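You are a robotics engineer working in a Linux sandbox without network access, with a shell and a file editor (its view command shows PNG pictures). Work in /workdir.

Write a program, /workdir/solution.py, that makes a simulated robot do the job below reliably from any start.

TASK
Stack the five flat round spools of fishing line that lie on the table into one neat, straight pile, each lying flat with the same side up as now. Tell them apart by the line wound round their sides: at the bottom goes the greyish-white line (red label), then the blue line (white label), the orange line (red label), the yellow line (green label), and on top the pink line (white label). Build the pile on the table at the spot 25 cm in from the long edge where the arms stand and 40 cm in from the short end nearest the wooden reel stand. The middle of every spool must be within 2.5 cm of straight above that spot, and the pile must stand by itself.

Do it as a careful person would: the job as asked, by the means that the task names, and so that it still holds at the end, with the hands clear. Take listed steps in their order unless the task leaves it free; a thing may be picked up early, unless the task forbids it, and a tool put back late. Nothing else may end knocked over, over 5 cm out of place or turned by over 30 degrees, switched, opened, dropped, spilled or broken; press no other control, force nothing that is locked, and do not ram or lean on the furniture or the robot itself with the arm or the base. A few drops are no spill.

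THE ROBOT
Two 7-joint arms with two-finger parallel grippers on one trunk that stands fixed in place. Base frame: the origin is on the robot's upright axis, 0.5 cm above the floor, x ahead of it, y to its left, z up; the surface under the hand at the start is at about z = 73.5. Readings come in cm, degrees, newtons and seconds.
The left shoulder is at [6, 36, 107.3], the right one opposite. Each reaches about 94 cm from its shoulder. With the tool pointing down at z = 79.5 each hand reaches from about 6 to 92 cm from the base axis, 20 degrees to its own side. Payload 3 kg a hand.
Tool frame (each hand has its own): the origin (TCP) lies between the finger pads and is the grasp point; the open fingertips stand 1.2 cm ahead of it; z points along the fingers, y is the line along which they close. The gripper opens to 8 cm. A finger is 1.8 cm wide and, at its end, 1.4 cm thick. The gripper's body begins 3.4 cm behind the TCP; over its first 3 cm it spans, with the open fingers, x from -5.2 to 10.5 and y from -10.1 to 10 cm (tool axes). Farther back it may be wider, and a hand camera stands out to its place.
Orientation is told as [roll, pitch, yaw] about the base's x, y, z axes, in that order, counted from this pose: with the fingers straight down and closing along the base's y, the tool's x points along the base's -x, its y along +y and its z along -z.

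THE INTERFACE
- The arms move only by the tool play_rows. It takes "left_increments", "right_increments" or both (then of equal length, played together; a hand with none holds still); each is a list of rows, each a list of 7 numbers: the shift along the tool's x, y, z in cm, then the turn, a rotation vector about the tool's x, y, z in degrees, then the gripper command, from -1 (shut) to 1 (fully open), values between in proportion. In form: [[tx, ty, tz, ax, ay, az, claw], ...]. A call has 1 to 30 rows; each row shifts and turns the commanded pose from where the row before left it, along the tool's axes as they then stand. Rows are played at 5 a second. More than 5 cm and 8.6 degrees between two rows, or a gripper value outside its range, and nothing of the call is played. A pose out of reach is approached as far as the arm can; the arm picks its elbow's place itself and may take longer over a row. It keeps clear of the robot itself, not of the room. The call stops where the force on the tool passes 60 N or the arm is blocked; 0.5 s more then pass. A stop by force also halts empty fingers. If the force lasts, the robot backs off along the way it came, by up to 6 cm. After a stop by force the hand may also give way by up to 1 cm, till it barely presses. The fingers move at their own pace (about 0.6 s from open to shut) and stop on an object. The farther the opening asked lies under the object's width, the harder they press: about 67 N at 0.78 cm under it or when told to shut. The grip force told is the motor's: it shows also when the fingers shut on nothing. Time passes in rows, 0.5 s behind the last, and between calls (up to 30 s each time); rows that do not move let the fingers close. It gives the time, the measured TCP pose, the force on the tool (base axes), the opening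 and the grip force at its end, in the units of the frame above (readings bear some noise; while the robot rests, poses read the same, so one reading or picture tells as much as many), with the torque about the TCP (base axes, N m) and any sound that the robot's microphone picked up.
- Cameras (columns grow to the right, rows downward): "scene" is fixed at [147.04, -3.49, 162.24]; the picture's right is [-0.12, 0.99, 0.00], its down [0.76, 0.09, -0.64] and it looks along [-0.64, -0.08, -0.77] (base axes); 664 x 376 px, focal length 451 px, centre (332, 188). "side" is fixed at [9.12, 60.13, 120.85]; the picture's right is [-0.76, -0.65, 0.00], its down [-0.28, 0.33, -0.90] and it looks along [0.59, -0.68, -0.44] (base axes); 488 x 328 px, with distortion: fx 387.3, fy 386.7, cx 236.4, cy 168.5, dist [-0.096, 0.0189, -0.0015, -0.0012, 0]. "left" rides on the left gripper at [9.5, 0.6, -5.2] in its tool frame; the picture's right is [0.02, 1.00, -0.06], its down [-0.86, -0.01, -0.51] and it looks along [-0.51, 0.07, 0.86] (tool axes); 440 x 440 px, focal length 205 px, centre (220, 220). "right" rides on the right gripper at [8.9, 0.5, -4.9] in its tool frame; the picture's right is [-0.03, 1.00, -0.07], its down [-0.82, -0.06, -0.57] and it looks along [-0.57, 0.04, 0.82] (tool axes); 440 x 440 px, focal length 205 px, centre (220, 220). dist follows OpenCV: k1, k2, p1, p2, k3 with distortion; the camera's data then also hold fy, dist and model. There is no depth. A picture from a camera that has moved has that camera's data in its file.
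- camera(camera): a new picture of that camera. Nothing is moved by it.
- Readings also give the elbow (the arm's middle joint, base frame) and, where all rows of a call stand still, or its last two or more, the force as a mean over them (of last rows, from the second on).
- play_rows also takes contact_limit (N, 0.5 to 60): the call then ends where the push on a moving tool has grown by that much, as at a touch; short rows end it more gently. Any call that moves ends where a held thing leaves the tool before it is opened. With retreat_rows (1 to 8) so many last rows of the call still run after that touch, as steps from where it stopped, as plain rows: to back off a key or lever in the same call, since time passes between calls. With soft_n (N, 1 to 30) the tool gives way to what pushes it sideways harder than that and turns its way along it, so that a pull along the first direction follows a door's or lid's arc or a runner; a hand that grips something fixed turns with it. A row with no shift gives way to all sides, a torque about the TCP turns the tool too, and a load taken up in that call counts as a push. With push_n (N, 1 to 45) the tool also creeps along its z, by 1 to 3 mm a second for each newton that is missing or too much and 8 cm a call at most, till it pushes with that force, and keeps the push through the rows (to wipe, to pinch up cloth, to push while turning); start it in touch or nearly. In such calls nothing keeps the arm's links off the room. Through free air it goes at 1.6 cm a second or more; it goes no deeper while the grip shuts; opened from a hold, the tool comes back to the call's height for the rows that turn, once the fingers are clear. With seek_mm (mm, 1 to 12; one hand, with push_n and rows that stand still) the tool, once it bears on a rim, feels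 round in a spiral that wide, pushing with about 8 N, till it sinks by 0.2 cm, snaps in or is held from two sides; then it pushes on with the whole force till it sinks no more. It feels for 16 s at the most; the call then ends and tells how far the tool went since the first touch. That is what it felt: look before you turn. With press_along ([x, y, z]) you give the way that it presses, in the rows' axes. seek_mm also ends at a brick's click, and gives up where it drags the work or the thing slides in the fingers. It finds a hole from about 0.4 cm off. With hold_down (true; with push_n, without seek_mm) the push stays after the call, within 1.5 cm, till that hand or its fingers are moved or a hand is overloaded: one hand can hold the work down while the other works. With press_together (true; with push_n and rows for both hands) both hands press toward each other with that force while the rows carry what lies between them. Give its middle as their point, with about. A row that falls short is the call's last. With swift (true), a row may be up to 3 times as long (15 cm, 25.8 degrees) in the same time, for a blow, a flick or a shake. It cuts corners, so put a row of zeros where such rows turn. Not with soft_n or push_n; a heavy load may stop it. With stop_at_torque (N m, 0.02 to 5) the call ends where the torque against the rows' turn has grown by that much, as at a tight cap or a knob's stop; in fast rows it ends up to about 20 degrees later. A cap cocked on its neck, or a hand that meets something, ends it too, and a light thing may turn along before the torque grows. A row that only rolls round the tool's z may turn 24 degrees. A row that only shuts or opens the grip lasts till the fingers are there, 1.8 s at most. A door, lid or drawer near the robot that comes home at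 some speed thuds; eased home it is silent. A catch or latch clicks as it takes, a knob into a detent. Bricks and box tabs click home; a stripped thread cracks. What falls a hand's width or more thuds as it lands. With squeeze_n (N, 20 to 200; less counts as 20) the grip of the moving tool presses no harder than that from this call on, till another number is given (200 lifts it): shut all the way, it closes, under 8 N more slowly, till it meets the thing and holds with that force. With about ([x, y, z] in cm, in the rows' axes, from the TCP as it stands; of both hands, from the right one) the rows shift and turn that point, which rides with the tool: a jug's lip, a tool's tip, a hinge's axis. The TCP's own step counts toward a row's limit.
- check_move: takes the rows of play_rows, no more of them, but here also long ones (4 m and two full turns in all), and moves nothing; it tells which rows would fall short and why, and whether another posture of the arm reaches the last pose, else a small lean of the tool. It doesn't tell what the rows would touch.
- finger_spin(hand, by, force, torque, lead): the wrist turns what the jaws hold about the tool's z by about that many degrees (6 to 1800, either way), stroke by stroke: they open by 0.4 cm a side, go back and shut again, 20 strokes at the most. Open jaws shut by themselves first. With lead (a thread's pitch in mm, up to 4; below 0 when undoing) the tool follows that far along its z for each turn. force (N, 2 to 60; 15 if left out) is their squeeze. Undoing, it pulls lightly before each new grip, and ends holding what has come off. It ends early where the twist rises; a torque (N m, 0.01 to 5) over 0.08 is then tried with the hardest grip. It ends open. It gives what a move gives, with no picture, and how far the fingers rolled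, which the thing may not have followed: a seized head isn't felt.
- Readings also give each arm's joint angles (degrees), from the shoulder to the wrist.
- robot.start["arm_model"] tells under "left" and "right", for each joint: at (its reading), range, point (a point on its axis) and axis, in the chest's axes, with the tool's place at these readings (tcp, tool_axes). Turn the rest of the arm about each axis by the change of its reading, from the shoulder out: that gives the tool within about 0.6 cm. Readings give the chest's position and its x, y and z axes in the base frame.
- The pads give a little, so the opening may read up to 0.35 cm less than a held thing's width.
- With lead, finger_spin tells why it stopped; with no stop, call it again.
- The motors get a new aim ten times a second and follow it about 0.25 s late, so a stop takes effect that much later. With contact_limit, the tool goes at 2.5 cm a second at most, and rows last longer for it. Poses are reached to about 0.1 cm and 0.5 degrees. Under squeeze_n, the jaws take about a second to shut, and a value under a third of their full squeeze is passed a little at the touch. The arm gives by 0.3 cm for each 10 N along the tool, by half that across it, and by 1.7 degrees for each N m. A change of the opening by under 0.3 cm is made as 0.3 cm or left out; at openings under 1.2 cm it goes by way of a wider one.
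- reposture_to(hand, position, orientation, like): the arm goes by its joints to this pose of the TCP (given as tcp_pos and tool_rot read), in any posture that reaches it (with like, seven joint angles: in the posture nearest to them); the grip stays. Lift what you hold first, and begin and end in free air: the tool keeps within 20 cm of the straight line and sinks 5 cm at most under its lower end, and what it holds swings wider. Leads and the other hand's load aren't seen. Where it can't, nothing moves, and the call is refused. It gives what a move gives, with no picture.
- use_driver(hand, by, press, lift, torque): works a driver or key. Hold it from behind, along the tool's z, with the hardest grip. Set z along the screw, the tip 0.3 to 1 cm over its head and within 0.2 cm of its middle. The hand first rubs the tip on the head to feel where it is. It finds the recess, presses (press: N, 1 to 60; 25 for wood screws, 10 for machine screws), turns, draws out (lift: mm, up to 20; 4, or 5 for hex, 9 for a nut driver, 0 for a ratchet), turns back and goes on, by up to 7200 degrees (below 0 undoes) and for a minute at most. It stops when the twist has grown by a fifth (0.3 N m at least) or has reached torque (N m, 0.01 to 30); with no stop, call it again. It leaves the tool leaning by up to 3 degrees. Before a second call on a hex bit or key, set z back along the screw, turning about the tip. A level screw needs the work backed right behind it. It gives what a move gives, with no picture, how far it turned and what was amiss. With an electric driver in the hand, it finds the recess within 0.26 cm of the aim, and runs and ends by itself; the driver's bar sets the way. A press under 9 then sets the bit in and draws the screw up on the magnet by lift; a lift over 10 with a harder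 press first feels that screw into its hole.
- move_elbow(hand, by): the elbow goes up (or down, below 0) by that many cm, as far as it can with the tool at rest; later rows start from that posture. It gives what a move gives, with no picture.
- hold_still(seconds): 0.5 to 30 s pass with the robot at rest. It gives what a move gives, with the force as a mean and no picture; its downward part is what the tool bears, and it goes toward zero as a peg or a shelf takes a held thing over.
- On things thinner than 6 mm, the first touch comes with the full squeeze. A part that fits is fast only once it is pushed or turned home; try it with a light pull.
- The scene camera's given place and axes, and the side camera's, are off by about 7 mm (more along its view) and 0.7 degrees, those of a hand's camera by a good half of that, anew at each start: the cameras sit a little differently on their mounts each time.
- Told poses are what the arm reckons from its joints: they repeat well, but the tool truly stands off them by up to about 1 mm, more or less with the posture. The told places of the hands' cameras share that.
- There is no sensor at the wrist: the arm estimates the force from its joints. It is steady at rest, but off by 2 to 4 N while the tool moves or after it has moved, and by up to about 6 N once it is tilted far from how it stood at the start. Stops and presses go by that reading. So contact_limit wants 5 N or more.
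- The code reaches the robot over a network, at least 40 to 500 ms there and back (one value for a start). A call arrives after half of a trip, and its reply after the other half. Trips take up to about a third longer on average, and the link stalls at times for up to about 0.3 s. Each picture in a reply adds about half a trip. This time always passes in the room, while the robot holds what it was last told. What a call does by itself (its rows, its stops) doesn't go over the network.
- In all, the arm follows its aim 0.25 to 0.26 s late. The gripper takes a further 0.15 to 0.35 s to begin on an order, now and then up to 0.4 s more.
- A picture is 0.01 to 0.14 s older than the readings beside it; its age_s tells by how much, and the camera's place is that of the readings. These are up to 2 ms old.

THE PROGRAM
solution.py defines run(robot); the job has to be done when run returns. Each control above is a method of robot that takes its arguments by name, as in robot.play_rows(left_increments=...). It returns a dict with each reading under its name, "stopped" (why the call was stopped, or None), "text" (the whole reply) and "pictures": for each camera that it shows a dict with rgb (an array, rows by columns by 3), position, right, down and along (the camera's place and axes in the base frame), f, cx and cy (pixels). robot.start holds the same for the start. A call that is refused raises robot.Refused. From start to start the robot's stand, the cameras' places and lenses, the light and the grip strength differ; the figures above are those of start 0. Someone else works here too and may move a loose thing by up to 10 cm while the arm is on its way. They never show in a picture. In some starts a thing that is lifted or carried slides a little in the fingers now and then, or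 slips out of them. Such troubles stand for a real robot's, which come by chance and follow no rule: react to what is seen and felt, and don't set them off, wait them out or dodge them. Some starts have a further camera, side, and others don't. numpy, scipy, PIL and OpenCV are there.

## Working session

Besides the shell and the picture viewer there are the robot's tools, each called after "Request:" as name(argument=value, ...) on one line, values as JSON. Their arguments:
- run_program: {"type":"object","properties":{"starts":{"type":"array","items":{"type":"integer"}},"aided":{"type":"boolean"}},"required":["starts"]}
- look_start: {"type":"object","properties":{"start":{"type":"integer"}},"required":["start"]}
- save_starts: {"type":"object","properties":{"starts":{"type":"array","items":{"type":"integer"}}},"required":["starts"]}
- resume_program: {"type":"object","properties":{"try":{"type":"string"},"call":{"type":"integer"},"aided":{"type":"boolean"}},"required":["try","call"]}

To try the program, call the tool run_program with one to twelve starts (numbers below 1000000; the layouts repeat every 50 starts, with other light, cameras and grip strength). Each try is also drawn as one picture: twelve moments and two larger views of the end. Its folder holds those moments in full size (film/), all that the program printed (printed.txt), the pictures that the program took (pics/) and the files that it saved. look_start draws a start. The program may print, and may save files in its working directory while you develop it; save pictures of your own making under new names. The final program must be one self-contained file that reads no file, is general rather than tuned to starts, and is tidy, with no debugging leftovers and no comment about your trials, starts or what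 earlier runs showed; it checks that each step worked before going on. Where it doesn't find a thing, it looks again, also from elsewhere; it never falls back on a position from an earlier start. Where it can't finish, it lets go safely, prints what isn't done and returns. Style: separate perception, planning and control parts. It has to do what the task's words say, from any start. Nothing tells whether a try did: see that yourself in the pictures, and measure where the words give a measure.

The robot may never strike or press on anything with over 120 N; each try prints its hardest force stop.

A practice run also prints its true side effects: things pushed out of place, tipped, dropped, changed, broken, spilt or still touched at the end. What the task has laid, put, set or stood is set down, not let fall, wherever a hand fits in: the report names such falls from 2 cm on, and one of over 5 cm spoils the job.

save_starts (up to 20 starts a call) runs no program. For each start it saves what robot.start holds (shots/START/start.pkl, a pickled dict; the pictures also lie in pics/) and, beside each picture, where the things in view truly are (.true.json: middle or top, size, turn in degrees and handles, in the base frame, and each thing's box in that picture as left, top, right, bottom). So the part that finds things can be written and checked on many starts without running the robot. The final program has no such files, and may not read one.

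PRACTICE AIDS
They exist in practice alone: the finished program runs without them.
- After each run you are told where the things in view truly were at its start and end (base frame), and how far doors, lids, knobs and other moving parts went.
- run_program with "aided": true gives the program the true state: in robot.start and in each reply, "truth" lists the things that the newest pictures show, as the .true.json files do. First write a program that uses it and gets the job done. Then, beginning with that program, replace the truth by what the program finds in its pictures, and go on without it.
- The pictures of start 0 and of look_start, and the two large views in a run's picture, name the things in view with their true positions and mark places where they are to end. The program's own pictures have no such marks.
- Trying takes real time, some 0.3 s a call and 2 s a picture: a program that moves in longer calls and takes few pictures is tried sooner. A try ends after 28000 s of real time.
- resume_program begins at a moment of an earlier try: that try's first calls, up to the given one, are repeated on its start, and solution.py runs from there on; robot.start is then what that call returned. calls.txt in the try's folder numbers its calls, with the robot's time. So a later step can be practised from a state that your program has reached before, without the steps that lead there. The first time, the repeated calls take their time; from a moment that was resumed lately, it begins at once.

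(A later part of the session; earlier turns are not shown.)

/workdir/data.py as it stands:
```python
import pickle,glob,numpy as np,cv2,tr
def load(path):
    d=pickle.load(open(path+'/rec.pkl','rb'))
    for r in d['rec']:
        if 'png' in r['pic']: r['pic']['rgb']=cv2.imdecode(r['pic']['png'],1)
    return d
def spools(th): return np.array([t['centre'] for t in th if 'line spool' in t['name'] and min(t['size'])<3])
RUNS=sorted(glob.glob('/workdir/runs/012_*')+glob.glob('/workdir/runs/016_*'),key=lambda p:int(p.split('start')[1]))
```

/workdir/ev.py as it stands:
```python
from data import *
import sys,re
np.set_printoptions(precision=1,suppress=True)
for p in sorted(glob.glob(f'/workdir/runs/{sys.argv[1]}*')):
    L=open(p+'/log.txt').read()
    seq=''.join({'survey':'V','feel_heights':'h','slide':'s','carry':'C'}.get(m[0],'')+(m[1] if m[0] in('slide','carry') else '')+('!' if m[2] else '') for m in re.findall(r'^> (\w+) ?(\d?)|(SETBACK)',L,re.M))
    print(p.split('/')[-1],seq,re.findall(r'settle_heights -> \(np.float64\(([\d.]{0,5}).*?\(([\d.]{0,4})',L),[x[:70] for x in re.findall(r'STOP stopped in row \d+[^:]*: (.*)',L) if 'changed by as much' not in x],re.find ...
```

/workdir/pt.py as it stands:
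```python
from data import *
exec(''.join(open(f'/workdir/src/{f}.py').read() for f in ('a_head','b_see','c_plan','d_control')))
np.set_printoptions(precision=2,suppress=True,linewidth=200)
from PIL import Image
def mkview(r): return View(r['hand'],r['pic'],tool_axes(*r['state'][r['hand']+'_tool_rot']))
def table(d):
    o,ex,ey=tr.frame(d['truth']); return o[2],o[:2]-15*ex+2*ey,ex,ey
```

Request:
run_program(starts=[122,129,130,131,132,133,134,135,136,137])

```text
start 122: the program ran to its end; ended at 438 s after 175 calls; force stops 0; side effects: none; picture: runs/026_start122/film.png
truly, at the start (base frame, cm): mono line spool middle [60.8, 10.7, 75.1], turned -94.0 degrees; right table end top [78.7, -7.7, 74.0], turned -95.0 degrees; mono line spool middle [62.2, 24.8, 75.1], turned -89.0 degrees; mono line spool middle [72.5, 15.9, 75.1], turned -112.0 degrees; braid line spool middle [52.8, -21.5, 75.1], turned -100.0 degrees; mono line spool middle [66.7, -21.4, 75.1], turned -97.0 degrees; lid middle [59.2, 46.7, 94.9], turned 66.0 degrees; fishing float middle [72.8, -33.1, 75.9], turned -126.0 degrees; tackle box latch middle [75.2, -22.7, 77.1], turned to -0.0 degrees (shut 0.0, open 80.0); water bottle middle [59.2, 46.7, 84.6], turned 66.0 degrees; fishing float middle [78.0, -34.0, 75.9], turned -126.0 degrees; tackle box lid middle [82.6, -27.8, 78.3], turned to -0.0 degrees (shut 0.0, open 115.0); fishing float middle [80.5, -38.6, 75.9], turned -126.0 degrees; lead line middle [80.0, 48.4, 83.4]; tackle box middle [82.5, -28.0, 75.9], turned -126.0 degrees; take-up spool middle [76.8, 49.9, 82.3], turned -25.0 degrees
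truly, at the end (base frame, cm): mono line spool middle [64.0, -4.1, 75.1], turned -95.0 degrees; right table end top [78.7, -7.7, 74.0], turned -95.0 degrees; mono line spool middle [64.0, -4.2, 77.5], turned -89.0 degrees; mono line spool middle [63.9, -4.2, 79.9], turned -142.0 degrees; braid line spool middle [63.9, -4.2, 82.3], turned -109.0 degrees; mono line spool middle [63.9, -4.2, 84.7], turned -106.0 degrees; lid middle [59.2, 46.7, 94.9], turned 66.0 degrees; tackle box latch middle [75.2, -22.7, 77.1], turned to -0.0 degrees (shut 0.0, open 80.0); fishing float middle [72.8, -33.1, 75.9], turned -126.0 degrees; tackle box lid middle [82.6, -27.8, 78.3], turned to -0.0 degrees (shut 0.0, open 115.0); water bottle middle [59.2, 46.7, 84.6], turned 66.0 degrees; fishing float middle [78.0, -34.0, 75.9], turned -126.0 degrees
truly, parts that move: tackle box latch turns from 0 (shut) to 80 (open) degrees: -0 at the start, -0 to -0 on the way, -0 at the end; tackle box lid turns from 0 (shut) to 115 (open) degrees: -0 at the start, -0 to -0 on the way, -0 at the end; line guide slides from -50 (shut) to 36 (open) mm: 0 at the start, 0 to 0 on the way, 0 at the end; motor shaft turns from 0 (shut) to 360 (open) degrees: -0 at the start, -0 to -0 on the way, -0 at the end; shoe lock screw turns from 0 (shut) to 180 (open) degrees: 0 at the start, 0 to 0 on the way, 0 at the end; counter wheel turns from 0 (shut) to 360 (open) degrees: -0 at the start, -0 to -0 on the way, -0 at the end; counter shoe slides from 0 (shut) to 40 (open) mm: 0 at the start, 0 to 0 on the way, 0 at the end
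All five spools are stacked on the spot.

start 129: the program ran to its end; ended at 594 s after 215 calls; force stops 0; side effects: none; picture: runs/026_start129/film.png
truly, at the start (base frame, cm): mono line spool middle [61.4, 15.6, 75.5], turned -74.0 degrees; right table end top [83.0, -1.3, 74.3], turned -88.0 degrees; mono line spool middle [61.8, 30.0, 75.5], turned -71.0 degrees; mono line spool middle [72.7, 19.9, 75.5], turned -83.0 degrees; braid line spool middle [60.2, -17.0, 75.5], turned -69.0 degrees; mono line spool middle [73.0, -18.0, 75.5], turned -87.0 degrees; take-up spool middle [73.4, 55.6, 82.7], turned -18.0 degrees; motor shaft middle [74.8, 60.0, 82.7], turned to -0.0 degrees (shut 0.0, open 360.0); tackle box latch middle [82.2, -20.5, 77.5], turned to -0.0 degrees (shut 0.0, open 80.0); lid middle [90.0, 16.0, 95.3], turned -109.0 degrees; line guide middle [82.1, 59.3, 84.5], slid to 0.0 (shut -5.0, open 3.6); small sinker middle [85.4, -12.4, 75.4], turned 6.0 degrees; water bottle middle [90.0, 16.0, 85.0], turned -109.0 degrees; big sinker middle [83.3, -0.7, 75.2], turned -91.0 degrees; big sinker middle [82.0, 3.1, 75.2], turned -85.0 degrees; small sinker middle [89.1, -12.4, 75.4], turned 0.0 degrees
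truly, at the end (base frame, cm): mono line spool middle [67.7, 0.2, 75.5], turned -103.0 degrees; right table end top [83.0, -1.3, 74.3], turned -88.0 degrees; mono line spool middle [67.3, 0.2, 77.9], turned -84.0 degrees; mono line spool middle [67.8, 0.5, 82.7], turned 109.0 degrees; braid line spool middle [67.8, 0.3, 80.3], turned -73.0 degrees; mono line spool middle [67.8, 0.1, 85.1], turned -107.0 degrees; lid middle [90.0, 16.0, 95.3], turned -109.0 degrees; tackle box latch middle [82.2, -20.5, 77.5], turned to -0.0 degrees (shut 0.0, open 80.0); water bottle middle [90.0, 16.0, 85.0], turned -109.0 degrees
truly, parts that move: motor shaft turns from 0 (shut) to 360 (open) degrees: -0 at the start, -0 to -0 on the way, -0 at the end; tackle box latch turns from 0 (shut) to 80 (open) degrees: -0 at the start, -0 to -0 on the way, -0 at the end; line guide slides from -50 (shut) to 36 (open) mm: 0 at the start, 0 to 0 on the way, 0 at the end; tackle box lid turns from 0 (shut) to 115 (open) degrees: -0 at the start, -0 to -0 on the way, -0 at the end; spool axle turns from 0 (shut) to 360 (open) degrees: 0 at the start, 0 to 0 on the way, 0 at the end; counter wheel turns from 0 (shut) to 360 (open) degrees: -0 at the start, -0 to -0 on the way, -0 at the end; reset button slides from 0 (shut) to 3 (open) mm: -0 at the start, -0 to -0 on the way, -0 at the end; shoe lock screw turns from 0 (shut) to 180 (open) degrees: 0 at the start, 0 to 0 on the way, 0 at the end
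Looking again: the fingers did not meet the surface
All five spools are stacked on the spot.

start 130: the program ran to its end; ended at 591 s after 223 calls; force stops 0; side effects: none; picture: runs/026_start130/film.png
truly, at the start (base frame, cm): mono line spool middle [60.9, 12.9, 74.8], turned -109.0 degrees; right table end top [81.4, -5.4, 73.6], turned -90.0 degrees; mono line spool middle [63.0, 25.4, 74.8], turned -93.0 degrees; mono line spool middle [73.0, 17.8, 74.8], turned -96.0 degrees; braid line spool middle [55.9, -20.9, 74.8], turned -75.0 degrees; mono line spool middle [70.2, -21.8, 74.8], turned -89.0 degrees; lid middle [87.7, 29.2, 94.6], turned 80.0 degrees; water bottle middle [87.7, 29.2, 84.3], turned 80.0 degrees; take-up spool middle [74.7, 51.8, 82.0], turned -21.0 degrees; line guide middle [83.6, 55.1, 83.8], slid to 0.0 (shut -5.0, open 3.6); tackle box latch middle [79.6, -27.0, 76.7], turned to -0.0 degrees (shut 0.0, open 80.0); big sinker middle [80.7, -0.9, 74.5], turned -87.0 degrees
truly, at the end (base frame, cm): mono line spool middle [66.3, -3.1, 74.8], turned -121.0 degrees; right table end top [81.4, -5.4, 73.6], turned -90.0 degrees; mono line spool middle [66.4, -3.2, 77.2], turned -90.0 degrees; mono line spool middle [66.4, -3.1, 79.6], turned -86.0 degrees; braid line spool middle [66.3, -3.1, 82.0], turned -72.0 degrees; mono line spool middle [66.3, -3.0, 84.4], turned -90.0 degrees; lid middle [87.7, 29.2, 94.6], turned 80.0 degrees; tackle box latch middle [79.6, -27.0, 76.7], turned to -0.0 degrees (shut 0.0, open 80.0); water bottle middle [87.7, 29.2, 84.3], turned 80.0 degrees; small sinker middle [82.2, -19.0, 74.7], turned 10.0 degrees
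truly, parts that move: line guide slides from -50 (shut) to 36 (open) mm: 0 at the start, 0 to 0 on the way, 0 at the end; tackle box latch turns from 0 (shut) to 80 (open) degrees: -0 at the start, -0 to -0 on the way, -0 at the end; tackle box lid turns from 0 (shut) to 115 (open) degrees: -0 at the start, -0 to -0 on the way, -0 at the end; spool axle turns from 0 (shut) to 360 (open) degrees: 0 at the start, 0 to 0 on the way, 0 at the end; counter wheel turns from 0 (shut) to 360 (open) degrees: -0 at the start, -0 to -0 on the way, -0 at the end; motor shaft turns from 0 (shut) to 360 (open) degrees: -0 at the start, -0 to -0 on the way, -0 at the end; shoe lock screw turns from 0 (shut) to 180 (open) degrees: 0 at the start, 0 to 0 on the way, 0 at the end; counter shoe slides from 0 (shut) to 40 (open) mm: 0 at the start, 0 to 0 on the way, 0 at the end
Looking again: the arms cannot carry the pink spool that way
Looking again: the arms cannot carry the pink spool that way
All five spools are stacked on the spot.

start 131: the program ran to its end; ended at 523 s after 243 calls; force stops 0; side effects: none; picture: runs/026_start131/film.png
truly, at the start (base frame, cm): mono line spool middle [58.9, 5.4, 75.2], turned -86.0 degrees; right table end top [77.9, -15.1, 74.0], turned -97.0 degrees; mono line spool middle [60.3, 17.5, 75.2], turned -84.0 degrees; mono line spool middle [72.5, 9.1, 75.2], turned -80.0 degrees; braid line spool middle [53.0, -29.0, 75.2], turned -86.0 degrees; mono line spool middle [65.1, -30.3, 75.2], turned -117.0 degrees; tackle box latch middle [75.0, -34.4, 77.1], turned to -0.0 degrees (shut 0.0, open 80.0); small sinker middle [79.0, -26.7, 75.1], turned 1.0 degrees; big sinker middle [78.3, -14.6, 74.8], turned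 -99.0 degrees; small sinker middle [82.7, -27.1, 75.1], turned -5.0 degrees; tackle box lid middle [84.0, -35.3, 78.3], turned to -0.0 degrees (shut 0.0, open 115.0); fishing float middle [78.0, -44.7, 75.9], turned -97.0 degrees; big sinker middle [77.8, -10.5, 74.8], turned -93.0 degrees; tackle box middle [84.1, -35.4, 75.9], turned -97.0 degrees; take-up spool middle [77.4, 42.6, 82.4], turned -27.0 degrees; small sinker middle [86.4, -27.6, 75.1], turned 1.0 degrees
truly, at the end (base frame, cm): mono line spool middle [63.3, -10.7, 75.2], turned -93.0 degrees; right table end top [77.9, -15.1, 74.0], turned -97.0 degrees; mono line spool middle [63.4, -10.9, 77.6], turned -105.0 degrees; mono line spool middle [63.3, -10.9, 80.0], turned -97.0 degrees; braid line spool middle [63.3, -11.0, 82.4], turned -119.0 degrees; mono line spool middle [63.5, -10.9, 84.8], turned -146.0 degrees; tackle box latch middle [75.0, -34.4, 77.1], turned to -0.0 degrees (shut 0.0, open 80.0); small sinker middle [79.0, -26.7, 75.1], turned 1.0 degrees
truly, parts that move: tackle box latch turns from 0 (shut) to 80 (open) degrees: -0 at the start, -0 to -0 on the way, -0 at the end; tackle box lid turns from 0 (shut) to 115 (open) degrees: -0 at the start, -0 to -0 on the way, -0 at the end; motor shaft turns from 0 (shut) to 360 (open) degrees: -0 at the start, -0 to -0 on the way, -0 at the end; line guide slides from -50 (shut) to 36 (open) mm: 0 at the start, 0 to 0 on the way, 0 at the end; spool axle turns from 0 (shut) to 360 (open) degrees: 0 at the start, 0 to 0 on the way, 0 at the end; counter wheel turns from 0 (shut) to 360 (open) degrees: -0 at the start, -0 to -0 on the way, -0 at the end; reset button slides from 0 (shut) to 3 (open) mm: -0 at the start, -0 to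 -0 on the way, -0 at the end; speed dial turns from 0 (shut) to 240 (open) degrees: 0 at the start, 0 to 0 on the way, 0 at the end
Looking again: the arms cannot carry the yellow spool that way
Looking again: the arms cannot carry the yellow spool that way
Looking again: the arms cannot carry the yellow spool that way
All five spools are stacked on the spot.

start 132: the program ran to its end; ended at 444 s after 193 calls; force stops 0; side effects: none; picture: runs/026_start132/film.png
truly, at the start (base frame, cm): mono line spool middle [58.1, 15.1, 75.2], turned -73.0 degrees; right table end top [77.4, -4.3, 74.0], turned -92.0 degrees; mono line spool middle [59.7, 27.8, 75.2], turned -75.0 degrees; mono line spool middle [69.5, 17.7, 75.2], turned -110.0 degrees; braid line spool middle [53.6, -18.8, 75.2], turned -95.0 degrees; mono line spool middle [66.1, -20.7, 75.2], turned -96.0 degrees; tackle box latch middle [76.8, -26.9, 77.1], turned to -0.0 degrees (shut 0.0, open 80.0); lead line middle [75.6, 51.9, 83.4]; take-up spool middle [72.3, 53.2, 82.4], turned -22.0 degrees; small sinker middle [79.1, -18.7, 75.1], turned 12.0 degrees; small sinker middle [82.7, -18.3, 75.1], turned 6.0 degrees; big sinker middle [77.8, -3.7, 74.9], turned -95.0 degrees; motor shaft middle [74.1, 57.5, 82.4], turned to -0.0 degrees (shut 0.0, open 360.0); big sinker middle [76.9, 0.2, 74.9], turned -90.0 degrees; tackle box lid middle [85.6, -25.9, 78.3], turned to -0.0 degrees (shut 0.0, open 115.0); line guide middle [81.3, 56.2, 84.2], slid to 0.0 (shut -5.0, open 3.6)
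truly, at the end (base frame, cm): mono line spool middle [62.6, -1.5, 75.2], turned -90.0 degrees; right table end top [77.4, -4.3, 74.0], turned -92.0 degrees; mono line spool middle [62.7, -1.5, 77.6], turned -60.0 degrees; mono line spool middle [62.4, -1.5, 80.0], turned -85.0 degrees; braid line spool middle [62.6, -1.5, 82.4], turned -105.0 degrees; mono line spool middle [62.6, -1.6, 84.8], turned -105.0 degrees; tackle box latch middle [76.8, -26.9, 77.1], turned to -0.0 degrees (shut 0.0, open 80.0)
truly, parts that move: tackle box latch turns from 0 (shut) to 80 (open) degrees: -0 at the start, -0 to -0 on the way, -0 at the end; motor shaft turns from 0 (shut) to 360 (open) degrees: -0 at the start, -0 to -0 on the way, -0 at the end; tackle box lid turns from 0 (shut) to 115 (open) degrees: -0 at the start, -0 to -0 on the way, -0 at the end; line guide slides from -50 (shut) to 36 (open) mm: 0 at the start, 0 to 0 on the way, 0 at the end; black reel bail turns from 0 (shut) to 150 (open) degrees: 0 at the start, 0 to 0 on the way, 0 at the end; spool axle turns from 0 (shut) to 360 (open) degrees: 0 at the start, 0 to 0 on the way, 0 at the end; counter wheel turns from 0 (shut) to 360 (open) degrees: -0 at the start, -0 to -0 on the way, -0 at the end; reset button slides from 0 (shut) to 3 (open) mm: -0 at the start, -0 to -0 on the way, -0 at the end
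Looking again: the blue spool was not between the hands
All five spools are stacked on the spot.

start 133: the program ran to its end; ended at 443 s after 187 calls; force stops 0; side effects: none; picture: runs/026_start133/film.png
truly, at the start (base frame, cm): mono line spool middle [59.3, 15.4, 76.0], turned -96.0 degrees; right table end top [79.9, -2.5, 74.8], turned -90.0 degrees; mono line spool middle [58.9, 28.6, 76.0], turned -71.0 degrees; mono line spool middle [73.2, 20.3, 76.0], turned -90.0 degrees; braid line spool middle [56.6, -17.3, 76.0], turned -106.0 degrees; mono line spool middle [71.3, -18.1, 76.0], turned -86.0 degrees; lid middle [56.7, 45.1, 90.2], turned -50.0 degrees; penetrating oil can middle [56.7, 45.1, 83.0], turned -50.0 degrees; tackle box latch middle [78.6, -23.5, 77.9], turned to -0.0 degrees (shut 0.0, open 80.0); fishing float middle [81.7, -33.5, 76.8], turned -96.0 degrees; tackle box lid middle [87.4, -24.2, 79.0], turned to -0.0 degrees (shut 0.0, open 115.0); small sinker middle [82.4, -16.0, 75.9], turned 1.0 degrees; fishing float middle [86.5, -31.7, 76.8], turned -96.0 degrees; small sinker middle [86.0, -16.3, 75.9], turned -5.0 degrees; tackle box middle [87.4, -24.4, 76.8], turned -96.0 degrees; small sinker middle [89.7, -16.8, 75.9], turned 2.0 degrees
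truly, at the end (base frame, cm): mono line spool middle [64.9, -0.3, 76.0], turned -128.0 degrees; right table end top [79.9, -2.5, 74.8], turned -90.0 degrees; mono line spool middle [64.9, -0.1, 78.4], turned -72.0 degrees; mono line spool middle [64.9, -0.1, 80.8], turned -71.0 degrees; braid line spool middle [65.0, -0.1, 83.2], turned -116.0 degrees; mono line spool middle [64.9, -0.2, 85.6], turned -99.0 degrees; lid middle [56.7, 45.1, 90.2], turned -50.0 degrees; lid middle [92.9, 20.1, 95.8], turned 143.0 degrees; penetrating oil can middle [56.7, 45.1, 83.0], turned -50.0 degrees; tackle box latch middle [78.6, -23.5, 77.9], turned to -0.0 degrees (shut 0.0, open 80.0)
truly, parts that move: tackle box latch turns from 0 (shut) to 80 (open) degrees: -0 at the start, -0 to -0 on the way, -0 at the end; tackle box lid turns from 0 (shut) to 115 (open) degrees: -0 at the start, -0 to -0 on the way, -0 at the end; line guide slides from -50 (shut) to 36 (open) mm: 0 at the start, 0 to 0 on the way, 0 at the end; motor shaft turns from 0 (shut) to 360 (open) degrees: -0 at the start, -0 to -0 on the way, -0 at the end; spool axle turns from 0 (shut) to 360 (open) degrees: 0 at the start, 0 to 0 on the way, 0 at the end; reset button slides from 0 (shut) to 3 (open) mm: -0 at the start, -0 to -0 on the way, -0 at the end; shoe lock screw turns from 0 (shut) to 180 (open) degrees: 0 at the start, 0 to 0 on the way, 0 at the end
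All five spools are stacked on the spot.

start 134: the program ran to its end; ended at 384 s after 164 calls; force stops 0; side effects: none; picture: runs/026_start134/film.png
truly, at the start (base frame, cm): mono line spool middle [63.1, 14.3, 75.6], turned -92.0 degrees; right table end top [83.7, -3.0, 74.4], turned -90.0 degrees; mono line spool middle [63.2, 29.0, 75.6], turned -108.0 degrees; mono line spool middle [75.0, 18.3, 75.6], turned -88.0 degrees; braid line spool middle [59.6, -20.4, 75.6], turned -78.0 degrees; mono line spool middle [73.1, -19.4, 75.6], turned -72.0 degrees; lid middle [63.0, 51.1, 95.4], turned -110.0 degrees; lid middle [80.7, 40.0, 89.5], turned 141.0 degrees; water bottle middle [63.0, 51.1, 85.0], turned -110.0 degrees; penetrating oil can middle [80.7, 40.0, 82.4], turned 141.0 degrees; tackle box latch middle [80.2, -21.1, 77.4], turned to -0.0 degrees (shut 0.0, open 80.0); small sinker middle [84.3, -13.9, 75.4], turned -1.0 degrees; take-up spool middle [76.6, 54.3, 82.8], turned -20.0 degrees; fishing float middle [82.9, -31.0, 76.2], turned -98.0 degrees; big sinker middle [83.0, 1.6, 75.2], turned -87.0 degrees; tackle box lid middle [88.8, -22.2, 78.5], turned to -0.0 degrees (shut 0.0, open 115.0)
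truly, at the end (base frame, cm): mono line spool middle [68.8, -0.8, 75.6], turned -130.0 degrees; right table end top [83.7, -3.0, 74.4], turned -90.0 degrees; mono line spool middle [68.5, -0.7, 78.0], turned -137.0 degrees; mono line spool middle [68.7, -0.7, 80.4], turned -110.0 degrees; braid line spool middle [68.7, -0.8, 82.8], turned -97.0 degrees; mono line spool middle [68.6, -0.7, 85.2], turned -90.0 degrees; lid middle [63.0, 51.1, 95.4], turned -110.0 degrees; lid middle [80.7, 40.0, 89.5], turned 141.0 degrees; tackle box latch middle [80.2, -21.1, 77.4], turned to -0.0 degrees (shut 0.0, open 80.0); penetrating oil can middle [80.7, 40.0, 82.4], turned 141.0 degrees
truly, parts that move: tackle box latch turns from 0 (shut) to 80 (open) degrees: -0 at the start, -0 to -0 on the way, -0 at the end; tackle box lid turns from 0 (shut) to 115 (open) degrees: -0 at the start, -0 to -0 on the way, -0 at the end; line guide slides from -50 (shut) to 36 (open) mm: 0 at the start, 0 to 0 on the way, 0 at the end; spool axle turns from 0 (shut) to 360 (open) degrees: 0 at the start, 0 to 0 on the way, 0 at the end; motor shaft turns from 0 (shut) to 360 (open) degrees: -0 at the start, -0 to -0 on the way, -0 at the end; counter wheel turns from 0 (shut) to 360 (open) degrees: -0 at the start, -0 to -0 on the way, -0 at the end; counter shoe slides from 0 (shut) to 40 (open) mm: 0 at the start, 0 to 0 on the way, 0 at the end
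All five spools are stacked on the spot.

start 135: the program ran to its end; ended at 449 s after 183 calls; force stops 0; side effects: none; picture: runs/026_start135/film.png
truly, at the start (base frame, cm): mono line spool middle [61.1, 17.5, 76.1], turned -93.0 degrees; right table end top [81.3, -0.7, 74.9], turned -88.0 degrees; mono line spool middle [61.5, 29.7, 76.1], turned -83.0 degrees; mono line spool middle [73.7, 21.7, 76.1], turned -86.0 degrees; braid line spool middle [57.4, -16.1, 76.1], turned -84.0 degrees; mono line spool middle [70.9, -17.2, 76.1], turned -89.0 degrees; lid middle [77.9, 39.1, 90.5], turned -68.0 degrees; penetrating oil can middle [77.9, 39.1, 83.2], turned -68.0 degrees; tackle box latch middle [78.8, -20.7, 77.9], turned to -0.0 degrees (shut 0.0, open 80.0); take-up spool middle [72.2, 56.3, 83.3], turned -18.0 degrees; small sinker middle [82.6, -13.4, 75.9], turned 1.0 degrees; fishing float middle [81.8, -30.4, 76.8], turned -96.0 degrees; small sinker middle [86.1, -13.7, 75.9], turned -5.0 degrees; big sinker middle [81.7, 0.0, 75.7], turned -89.0 degrees; tackle box lid middle [87.4, -21.4, 79.0], turned to -0.0 degrees (shut 0.0, open 115.0); line guide middle [81.0, 59.9, 85.1], slid to 0.0 (shut -5.0, open 3.6)
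truly, at the end (base frame, cm): mono line spool middle [66.2, 0.8, 76.1], turned -116.0 degrees; right table end top [81.3, -0.7, 74.9], turned -88.0 degrees; mono line spool middle [66.1, 1.0, 78.5], turned -114.0 degrees; mono line spool middle [66.3, 0.9, 80.9], turned -85.0 degrees; braid line spool middle [66.3, 0.9, 83.3], turned -124.0 degrees; mono line spool middle [66.2, 0.8, 85.7], turned -100.0 degrees; lid middle [77.9, 39.1, 90.5], turned -68.0 degrees; tackle box latch middle [78.8, -20.7, 77.9], turned to -0.0 degrees (shut 0.0, open 80.0); penetrating oil can middle [77.9, 39.1, 83.2], turned -68.0 degrees
truly, parts that move: tackle box latch turns from 0 (shut) to 80 (open) degrees: -0 at the start, -0 to -0 on the way, -0 at the end; tackle box lid turns from 0 (shut) to 115 (open) degrees: -0 at the start, -0 to -0 on the way, -0 at the end; line guide slides from -50 (shut) to 36 (open) mm: 0 at the start, 0 to 0 on the way, 0 at the end; spool axle turns from 0 (shut) to 360 (open) degrees: 0 at the start, 0 to 0 on the way, 0 at the end; counter wheel turns from 0 (shut) to 360 (open) degrees: -0 at the start, -0 to -0 on the way, -0 at the end; reset button slides from 0 (shut) to 3 (open) mm: -0 at the start, -0 to -0 on the way, -0 at the end; counter shoe slides from 0 (shut) to 40 (open) mm: 0 at the start, 0 to 0 on the way, 0 at the end; shoe lock screw turns from 0 (shut) to 180 (open) degrees: 0 at the start, 0 to 0 on the way, 0 at the end
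Looking again: the fingers did not meet the surface
All five spools are stacked on the spot.

start 136: the program ran to its end; ended at 331 s after 150 calls; force stops 0; side effects: none; picture: runs/026_start136/film.png
truly, at the start (base frame, cm): mono line spool middle [55.4, 9.6, 75.9], turned -70.0 degrees; right table end top [76.6, -7.1, 74.7], turned -89.0 degrees; mono line spool middle [57.0, 24.0, 75.9], turned -81.0 degrees; mono line spool middle [68.3, 15.7, 75.9], turned -85.0 degrees; braid line spool middle [53.5, -24.4, 75.9], turned -90.0 degrees; mono line spool middle [66.4, -22.8, 75.9], turned -109.0 degrees; tackle box latch middle [74.2, -22.5, 77.7], turned to -0.0 degrees (shut 0.0, open 80.0); lid middle [90.6, 18.5, 91.2], turned 101.0 degrees; fishing float middle [74.1, -32.9, 76.6], turned -114.0 degrees; big sinker middle [75.9, -2.6, 75.5], turned -87.0 degrees; take-up spool middle [68.7, 50.0, 83.1], turned -20.0 degrees; penetrating oil can middle [90.6, 18.5, 83.4], turned 101.0 degrees; tackle box lid middle [82.3, -25.9, 78.9], turned to -0.0 degrees (shut 0.0, open 115.0); fishing float middle [79.2, -32.7, 76.6], turned -114.0 degrees; big sinker middle [77.0, -6.5, 75.5], turned -92.0 degrees; small sinker middle [80.3, -16.6, 75.7], turned -18.0 degrees
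truly, at the end (base frame, cm): mono line spool middle [61.4, -5.4, 75.9], turned -99.0 degrees; right table end top [76.6, -7.1, 74.7], turned -89.0 degrees; mono line spool middle [61.6, -5.3, 78.3], turned -90.0 degrees; mono line spool middle [61.4, -5.3, 80.7], turned -103.0 degrees; braid line spool middle [61.4, -5.3, 83.1], turned -100.0 degrees; mono line spool middle [61.5, -5.2, 85.5], turned -120.0 degrees; tackle box latch middle [74.2, -22.5, 77.7], turned to -0.0 degrees (shut 0.0, open 80.0); lid middle [90.6, 18.5, 91.2], turned 101.0 degrees; fishing float middle [74.1, -32.9, 76.6], turned -114.0 degrees
truly, parts that move: tackle box latch turns from 0 (shut) to 80 (open) degrees: -0 at the start, -0 to -0 on the way, -0 at the end; tackle box lid turns from 0 (shut) to 115 (open) degrees: -0 at the start, -0 to -0 on the way, -0 at the end; line guide slides from -50 (shut) to 36 (open) mm: 0 at the start, 0 to 0 on the way, 0 at the end; spool axle turns from 0 (shut) to 360 (open) degrees: 0 at the start, 0 to 0 on the way, 0 at the end; counter wheel turns from 0 (shut) to 360 (open) degrees: -0 at the start, -0 to -0 on the way, -0 at the end; motor shaft turns from 0 (shut) to 360 (open) degrees: -0 at the start, -0 to -0 on the way, -0 at the end; counter shoe slides from 0 (shut) to 40 (open) mm: 0 at the start, 0 to 0 on the way, 0 at the end; shoe lock screw turns from 0 (shut) to 180 (open) degrees: 0 at the start, 0 to 0 on the way, 0 at the end
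All five spools are stacked on the spot.

start 137: the program ran to its end; ended at 460 s after 175 calls; force stops 0; side effects: none; picture: runs/026_start137/film.png
truly, at the start (base frame, cm): mono line spool middle [54.5, 25.4, 75.6], turned -96.0 degrees; right table end top [77.1, 8.5, 74.4], turned -84.0 degrees; mono line spool middle [55.1, 37.0, 75.6], turned -88.0 degrees; mono line spool middle [66.2, 29.1, 75.6], turned -86.0 degrees; braid line spool middle [55.6, -10.8, 75.6], turned -79.0 degrees; mono line spool middle [68.8, -9.4, 75.6], turned -65.0 degrees; lid middle [81.9, 21.9, 90.3], turned 89.0 degrees; tackle box latch middle [78.6, -10.9, 77.5], turned to -0.0 degrees (shut 0.0, open 80.0); lead line middle [67.4, 63.8, 83.9]; take-up spool middle [63.9, 64.7, 82.8], turned -14.0 degrees; penetrating oil can middle [81.9, 21.9, 82.8], turned 89.0 degrees; small sinker middle [81.0, -2.8, 75.5], turned 12.0 degrees; big sinker middle [77.4, 9.2, 75.3], turned -87.0 degrees; line guide middle [72.4, 68.9, 84.6], slid to 0.0 (shut -5.0, open 3.6); big sinker middle [75.9, 12.9, 75.3], turned -81.0 degrees; small sinker middle [84.5, -2.4, 75.5], turned 6.0 degrees
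truly, at the end (base frame, cm): mono line spool middle [61.9, 9.2, 75.6], turned -96.0 degrees; right table end top [77.1, 8.5, 74.4], turned -84.0 degrees; mono line spool middle [61.8, 9.3, 78.0], turned -67.0 degrees; mono line spool middle [61.9, 9.3, 80.4], turned -67.0 degrees; braid line spool middle [61.9, 9.3, 82.8], turned -81.0 degrees; mono line spool middle [61.8, 9.1, 85.2], turned -57.0 degrees; lid middle [81.9, 21.9, 90.3], turned 89.0 degrees; penetrating oil can middle [81.9, 21.9, 82.8], turned 89.0 degrees; tackle box latch middle [78.6, -10.9, 77.5], turned to -0.0 degrees (shut 0.0, open 80.0)
truly, parts that move: tackle box latch turns from 0 (shut) to 80 (open) degrees: -0 at the start, -0 to -0 on the way, -0 at the end; line guide slides from -50 (shut) to 36 (open) mm: 0 at the start, 0 to 0 on the way, 0 at the end; tackle box lid turns from 0 (shut) to 115 (open) degrees: -0 at the start, -0 to -0 on the way, -0 at the end; counter wheel turns from 0 (shut) to 360 (open) degrees: -0 at the start, -0 to -0 on the way, -0 at the end; spool axle turns from 0 (shut) to 360 (open) degrees: 0 at the start, 0 to 0 on the way, 0 at the end; counter shoe slides from 0 (shut) to 40 (open) mm: 0 at the start, 0 to 0 on the way, 0 at the end; shoe lock screw turns from 0 (shut) to 180 (open) degrees: 0 at the start, 0 to 0 on the way, 0 at the end; motor shaft turns from 0 (shut) to 360 (open) degrees: -0 at the start, -0 to -0 on the way, -0 at the end
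All five spools are stacked on the spot.
```

```bash
cd /workdir; python3 ev.py 026; grep -v "^      #" runs/026_start129/log.txt | sed 's/np.float64//g; s/np.int64//g; s/array//g' | cut -c1-210
```

```text
026_start122 Vhs0C0s1C1s2C2C3s4C4 [('73.98', '2.39')] [] []
026_start129 VhC0s1C1s2!!s2C2s3C3s3C3s4C4 [('74.39', '2.37')] [] []
026_start130 Vhs0C0C1s2C2C3s4C4!s4C4!Vs4C4 [('73.64', '2.39')] [] []
026_start131 Vhs0C0C1s2C2C3!s3C3!Vs3C3!s3C3s4C4 [('74.00', '2.37')] [] []
026_start132 Vhs0C0C1!C1s2C2s3C3s4C4 [('74.06', '2.37')] ['the arm was blocked (hand on something outside); the commanded pose is'] []
026_start133 Vhs0C0s1C1s2C2s3C3s4C4 [('74.88', '2.37')] [] []
026_start134 VhC0s1C1s2C2C3s4C4 [('74.38', '2.40')] [] []
026_start135 Vhs0C0s1C1s2!!s2C2C3s4C4 [('74.95', '2.39')] ['the arm was blocked (hand on something outside); the commanded pose is'] []
026_start136 VhC0C1s2C2C3s4C4 [('74.72', '2.39')] [] []
026_start137 Vhs0C0s1C1s2C2C3s4C4 [('74.49', '2.40')] [] []
> survey 0.0
   __init__ -> ('goal', ([67.7,  0.3]), 'z', (74.53), {'left': ([ 0.18,  0.29, -0.2 , -0.24,  0.1 , -0.61]), 'right': ([-0.18,  0.14,  0.2 ,  0.17, -0.09, -0.07])}) cpu 2.6
   update -> (True, [[61.4, 15.6], [61.8, 30.0], [72.8, 19.8], [60.2, -17.0], [73.0, -18.0]], ([0, 0, 0, 0, 0]), 'pic', 12) cpu 1.2
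> feel_heights
   close_look -> ((1.5668232628627226e-13), ([61.4, 15.6]), 'pic', 13) cpu 0.0
   touch -> 76.77 cpu 0.0
   touch -> 74.39 cpu 0.0
   settle_heights -> ((74.39), (2.3799999999999955)) cpu 0.0
> review
   update -> (True, [[61.4, 15.6], [61.8, 30.0], [72.8, 19.8], [60.2, -17.0], [73.0, -18.0]], ([0, 0, 0, 0, 0]), 'pic', 15) cpu 0.2
   transfer -> Carry(pick_axis=(30), place_axis=(0), height=(1.8)) cpu 0.2
> carry 0 Carry(pick_axis=(30), place_axis=(0), height=(1.8))
   close_look -> ((0.1000000000000103), ([61.4, 15.7]), 'pic', 17) cpu 0.0
      check every row is in reach
> review
   update -> (True, [[67.8, 0.2], [61.8, 30.0], [72.7, 19.8], [60.2, -17.0], [73.0, -18.0]], ([0, 0, 0, 0, 0]), 'pic', 19) cpu 0.2
   transfer -> Slide(hand='left', yaw=(0), lean=0, offset=([-0.75, -1.3 ]), to=([58.8, 24.8])) cpu 4.3
> slide 1 Slide(hand='left', yaw=(0), lean=0, offset=([-0.75, -1.3 ]), to=([58.8, 24.8]))
   close_look -> ((0.19999999999984652), ([61.6, 30. ]), 'pic', 20) cpu 0.0
   touch -> 76.78 cpu 0.0
> review
   update -> (True, [[67.8, 0.2], [59.0, 24.9], [72.7, 19.8], [60.2, -17.0], [73.0, -18.0]], ([0, 0, 0, 0, 0]), 'pic', 22) cpu 0.2
   transfer -> Carry(pick_axis=(20), place_axis=(0), height=(4.179999999999995)) cpu 0.3
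> carry 1 Carry(pick_axis=(20), place_axis=(0), height=(4.179999999999995))
   close_look -> ((0.09999999999995879), ([59., 25.]), 'pic', 24) cpu 0.0
      check every row is in reach
> review
   update -> (True, [[67.8, 0.2], [67.8, 0.5], [72.7, 19.8], [60.2, -17.0], [73.0, -18.0]], ([0, 1, 0, 0, 0]), 'pic', 26) cpu 0.2
   transfer -> Slide(hand='left', yaw=(0), lean=0, offset=([-1.41,  0.51]), to=([62.83, 23.39])) cpu 2.5
> slide 2 Slide(hand='left', yaw=(0), lean=0, offset=([-1.41,  0.51]), to=([62.83, 23.39]))
   close_look -> ((1.6113035130798277e-13), ([72.7, 19.8]), 'pic', 27) cpu 0.0
  SETBACK in touch the fingers did not meet the surface
  SETBACK in slide the fingers did not meet the surface
> review
   update -> (True, [[67.8, 0.2], [67.9, 0.4], [78.0, 16.4], [60.2, -17.1], [73.0, -18.0]], ([0, 1, 0, 0, 0]), 'pic', 29) cpu 0.2
   transfer -> Slide(hand='left', yaw=(0), lean=0, offset=([-1.41,  0.51]), to=([61.09, 22.56])) cpu 4.6
> slide 2 Slide(hand='left', yaw=(0), lean=0, offset=([-1.41,  0.51]), to=([61.09, 22.56]))
   close_look -> ((0.28284271247451753), ([77.8, 16.6]), 'pic', 30) cpu 0.0
   touch -> 76.77 cpu 0.0
> review
   update -> (True, [[67.8, 0.2], [67.8, 0.4], [61.3, 22.4], [60.2, -17.0], [73.0, -18.0]], ([0, 1, 0, 0, 0]), 'pic', 32) cpu 0.2
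   transfer -> Carry(pick_axis=(-20), place_axis=(0), height=(6.559999999999991)) cpu 0.3
> carry 2 Carry(pick_axis=(-20), place_axis=(0), height=(6.559999999999991))
   close_look -> ((0.09999999999995879), ([61.3, 22.5]), 'pic', 34) cpu 0.0
      check every row is in reach
> review
   update -> (True, [[67.8, 0.2], [67.8, 0.4], [68.1, 0.3], [60.2, -17.0], [73.0, -18.0]], ([0, 1, 2, 0, 0]), 'pic', 36) cpu 0.2
   transfer -> Slide(hand='right', yaw=(0), lean=0, offset=([-1.41, -0.51]), to=([ 57.38, -18.03])) cpu 3.3
> slide 3 Slide(hand='right', yaw=(0), lean=0, offset=([-1.41, -0.51]), to=([ 57.38, -18.03]))
   close_look -> ((0.20000000000015916), ([ 60.4, -17. ]), 'pic', 37) cpu 0.0
   touch -> 76.74 cpu 0.0
> review
   update -> (True, [[67.8, 0.2], [67.8, 0.4], [68.1, 0.2], [57.4, -18.2], [73.0, -18.0]], ([0, 1, 2, 0, 0]), 'pic', 39) cpu 0.2
   transfer -> Carry(pick_axis=(0), place_axis=(0), height=(8.939999999999987)) cpu 0.2
> carry 3 Carry(pick_axis=(0), place_axis=(0), height=(8.939999999999987))
   close_look -> ((0.14142135623717084), ([ 57.3, -18.1]), 'pic', 41) cpu 0.0
      check every row is in reach
> review
   update -> (True, [[67.8, 0.2], [67.8, 0.4], [67.9, 0.3], [75.1, 5.2], [73.0, -18.0]], ([0, 1, 2, 0, 0]), 'pic', 43) cpu 0.2
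   transfer -> Slide(hand='left', yaw=(50), lean=0, offset=([-1.15,  0.96]), to=([57.86, 19.66])) cpu 4.1
> slide 3 Slide(hand='left', yaw=(50), lean=0, offset=([-1.15,  0.96]), to=([57.86, 19.66]))
   close_look -> ((0.19999999999984652), ([74.9,  5.2]), 'pic', 44) cpu 0.0
   touch -> 76.78 cpu 0.0
> review
   update -> (True, [[67.8, 0.2], [67.8, 0.4], [67.9, 0.3], [58.2, 20.2], [73.0, -18.0]], ([0, 1, 2, 0, 0]), 'pic', 46) cpu 0.2
   transfer -> Carry(pick_axis=(-10), place_axis=(0), height=(8.939999999999987)) cpu 0.4
> carry 3 Carry(pick_axis=(-10), place_axis=(0), height=(8.939999999999987))
   close_look -> ((1.6113035130798277e-13), ([58.2, 20.2]), 'pic', 48) cpu 0.0
      check every row is in reach
> review
   update -> (True, [[67.8, 0.2], [67.8, 0.4], [67.9, 0.3], [67.9, 0.5], [73.0, -18.0]], ([0, 1, 2, 3, 0]), 'pic', 50) cpu 0.2
   transfer -> Slide(hand='right', yaw=(-10), lean=15, offset=([-1.15, -0.96]), to=([ 62.66, -26.68])) cpu 3.5
> slide 4 Slide(hand='right', yaw=(-10), lean=15, offset=([-1.15, -0.96]), to=([ 62.66, -26.68]))
   close_look -> ((1.6113035130798277e-13), ([ 73., -18.]), 'pic', 51) cpu 0.0
   touch -> 76.73 cpu 0.0
> review
   update -> (True, [[67.8, 0.2], [67.8, 0.4], [67.9, 0.3], [67.9, 0.4], [62.6, -26.8]], ([0, 1, 2, 3, 0]), 'pic', 53) cpu 0.2
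   transfer -> Carry(pick_axis=(20), place_axis=(0), height=(11.319999999999983)) cpu 0.2
> carry 4 Carry(pick_axis=(20), place_axis=(0), height=(11.319999999999983))
   close_look -> ((0.10000000000015774), ([ 62.6, -26.7]), 'pic', 55) cpu 0.0
      check every row is in reach
> review
   update -> (True, [[67.8, 0.2], [67.8, 0.4], [67.9, 0.3], [67.9, 0.4], [67.9, 0.1]], ([0, 1, 2, 3, 4]), 'pic', 57) cpu 0.2
END t 592.6
```

View /workdir/runs/026_start129/film.png

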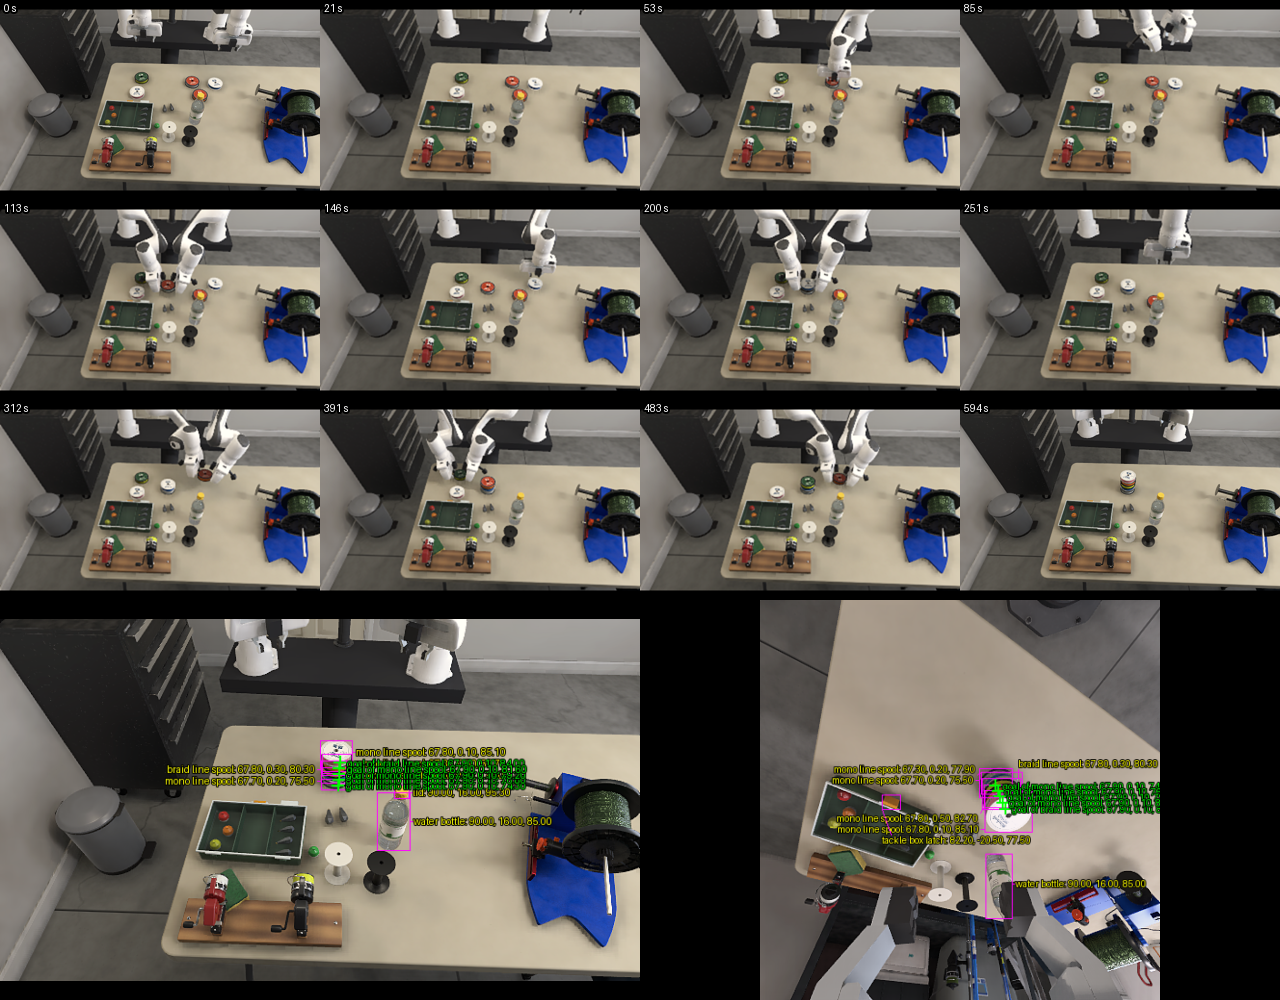

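```bash
cd /workdir && awk '/^> carry 3/{c++} c==1' runs/026_start129/log.txt | head -24 | cut -c1-260; python3 - <<'E'
import sys; sys.path.insert(0,'/workdir')
from pt import *
R=load('/workdir/runs/026_start129')['rec']
Image.fromarray(np.vstack([np.hstack([R[i]['pic']['rgb'] for i in row]) for row in ((37,39,40),(41,42,43))])).save('/tmp/a.png')
E
sed -n 128,150p runs/026_start129/calls.txt | cut -c1-200
```

```text
> carry 3 Carry(pick_axis=np.int64(0), place_axis=np.int64(0), height=np.float64(8.939999999999987))
      #136 t370 l [57.43, -11.69, 104.27] [-0.2, -17.8, -90.0] F[-1.2, -0.1, -0.1] r [57.44, -24.83, 104.33] [0.0, -18.3, 90.0] F[-2.8, -1.4, 3.0]  
      #137 t378 l [57.43, -11.77, 87.58] [-0.2, -17.9, -89.8] F[-2.3, -0.1, -0.1] r [57.4, -24.74, 87.69] [0.0, -18.3, 89.9] F[-1.1, -2.5, 3.8] 12.0 
   close_look -> (np.float64(0.14142135623717084), array([ 57.3, -18.1]), 'pic', 41) cpu 0.0
      check every row is in reach
      #141 t384 l [57.34, -11.67, 78.84] [-0.2, -17.9, -89.9] F[-1.7, -1.1, 1.5] r [57.32, -24.6, 78.91] [0.0, -18.2, 90.0] F[-2.2, -1.3, 6.0] 12.0 
      #142 t388 l [57.34, -11.66, 76.38] [-0.2, -17.9, -89.9] F[-1.8, -0.9, 0.0] r [57.29, -24.6, 76.48] [0.0, -18.2, 89.9] F[-2.0, -1.8, 4.1] 12.0 
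      #143 t391 l [57.34, -13.03, 76.31] [-0.3, -17.6, -89.8] F[-1.0, 5.8, -1.4] r [57.38, -23.21, 76.43] [0.0, -18.1, 89.8] F[-1.4, -7.7, 3.3]  
      #144 t392 l [57.45, -13.08, 76.31] [-0.3, -17.5, -89.8] F[-2.0, 9.7, -1.2] r [57.45, -23.22, 76.46] [-0.1, -18.0, 89.7] F[-0.4, -12.7, 3.1]  
      #145 t393 l [57.49, -13.1, 76.31] [-0.3, -17.4, -89.8] F[-3.0, 14.4, -0.3] r [57.47, -23.22, 76.51] [-0.1, -17.9, 89.5] F[0.8, -16.3, 2.5]  
      #146 t396 l [57.54, -13.06, 85.01] [-0.3, -17.2, -89.7] F[-2.4, 15.3, -1.8] r [57.54, -23.13, 85.41] [-0.1, -17.9, 89.5] F[0.1, -17.0, 3.8]  
      #147 t400 l [67.89, 5.31, 85.29] [-0.1, -17.5, -89.7] F[-1.9, 12.4, -1.1] r [67.91, -4.79, 85.28] [0.2, -17.8, 89.6] F[-0.9, -14.0, 2.6]  
      #148 t402 l [67.95, 5.36, 84.22] [-0.2, -17.4, -89.6] F[-1.3, 13.2, 0.7] r [67.98, -4.7, 84.1] [0.1, -17.8, 89.7] F[-0.6, -15.1, 4.1]  
      #149 t405 l [67.97, 5.39, 83.53] [-0.2, -17.4, -89.5] F[-1.6, 1.1, 0.0] r [68.03, -4.82, 83.63] [-0.2, -18.0, 89.8] F[-1.5, -3.8, 2.5] 6.0 STOP stopped in row 11 (right hand): the force on the tool changed by as much as was asked; the commanded pose now 
      #150 t407 l [67.98, 7.45, 83.49] [-0.2, -17.5, -89.5] F[-1.7, 0.0, -0.7] r [68.01, -6.86, 83.61] [-0.1, -18.0, 89.8] F[-1.0, 0.6, 3.2]  
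> review
      #151 t410 l [67.94, 7.45, 104.31] [-0.2, -17.4, -89.5] F[-1.2, -1.0, -1.5] r [68.01, -6.85, 104.34] [0.0, -18.0, 89.7] F[-1.2, -0.7, 2.3]  
      #152 t412 l [59.69, 18.32, 113.35] [0.0, -0.2, -29.9] F[0.1, -0.6, -0.4] r [59.76, -17.59, 113.32] [0.0, -0.2, 29.8] F[-0.1, -1.5, 0.9]  
   update -> (True, [[67.8, 0.2], [67.8, 0.4], [67.9, 0.3], [75.1, 5.2], [73.0, -18.0]], array([0, 1, 2, 0, 0]), 'pic', 43) cpu 0.2
   transfer -> Slide(hand='left', yaw=np.int64(50), lean=0, offset=array([-1.15,  0.96]), to=array([57.86, 19.66])) cpu 4.1
> slide 3 Slide(hand='left', yaw=np.int64(50), lean=0, offset=array([-1.15,  0.96]), to=array([57.86, 19.66]))
      #155 t422 l [74.03, 6.26, 104.35] [0.0, 0.2, 50.0] F[-1.1, -1.1, -0.6] r [42.1, -51.88, 113.41] [0.1, 0.1, 0.2] F[-1.9, 0.1, 1.7]  
      #156 t428 l [73.92, 6.11, 92.93] [0.1, 0.3, 50.0] F[-2.0, -1.6, -0.5] 12.0 
   close_look -> (np.float64(0.19999999999984652), array([74.9,  5.2]), 'pic', 44) cpu 0.0
128 352.5 s play_rows
129 355.8 s play_rows
130 357.0 s play_rows
131 359.1 s play_rows
132 361.9 s play_rows
133 365.6 s play_rows
134 366.0 s camera
135 366.6 s camera
136 370.0 s play_rows
137 378.3 s play_rows
138 378.7 s camera
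139 379.4 s camera
140 380.0 s check_move
141 384.4 s play_rows
142 387.9 s play_rows
143 390.7 s play_rows
144 391.8 s play_rows
145 393.0 s play_rows
146 395.8 s play_rows
147 400.3 s play_rows
148 401.8 s play_rows
149 404.8 s play_rows
150 407.3 s play_rows
```

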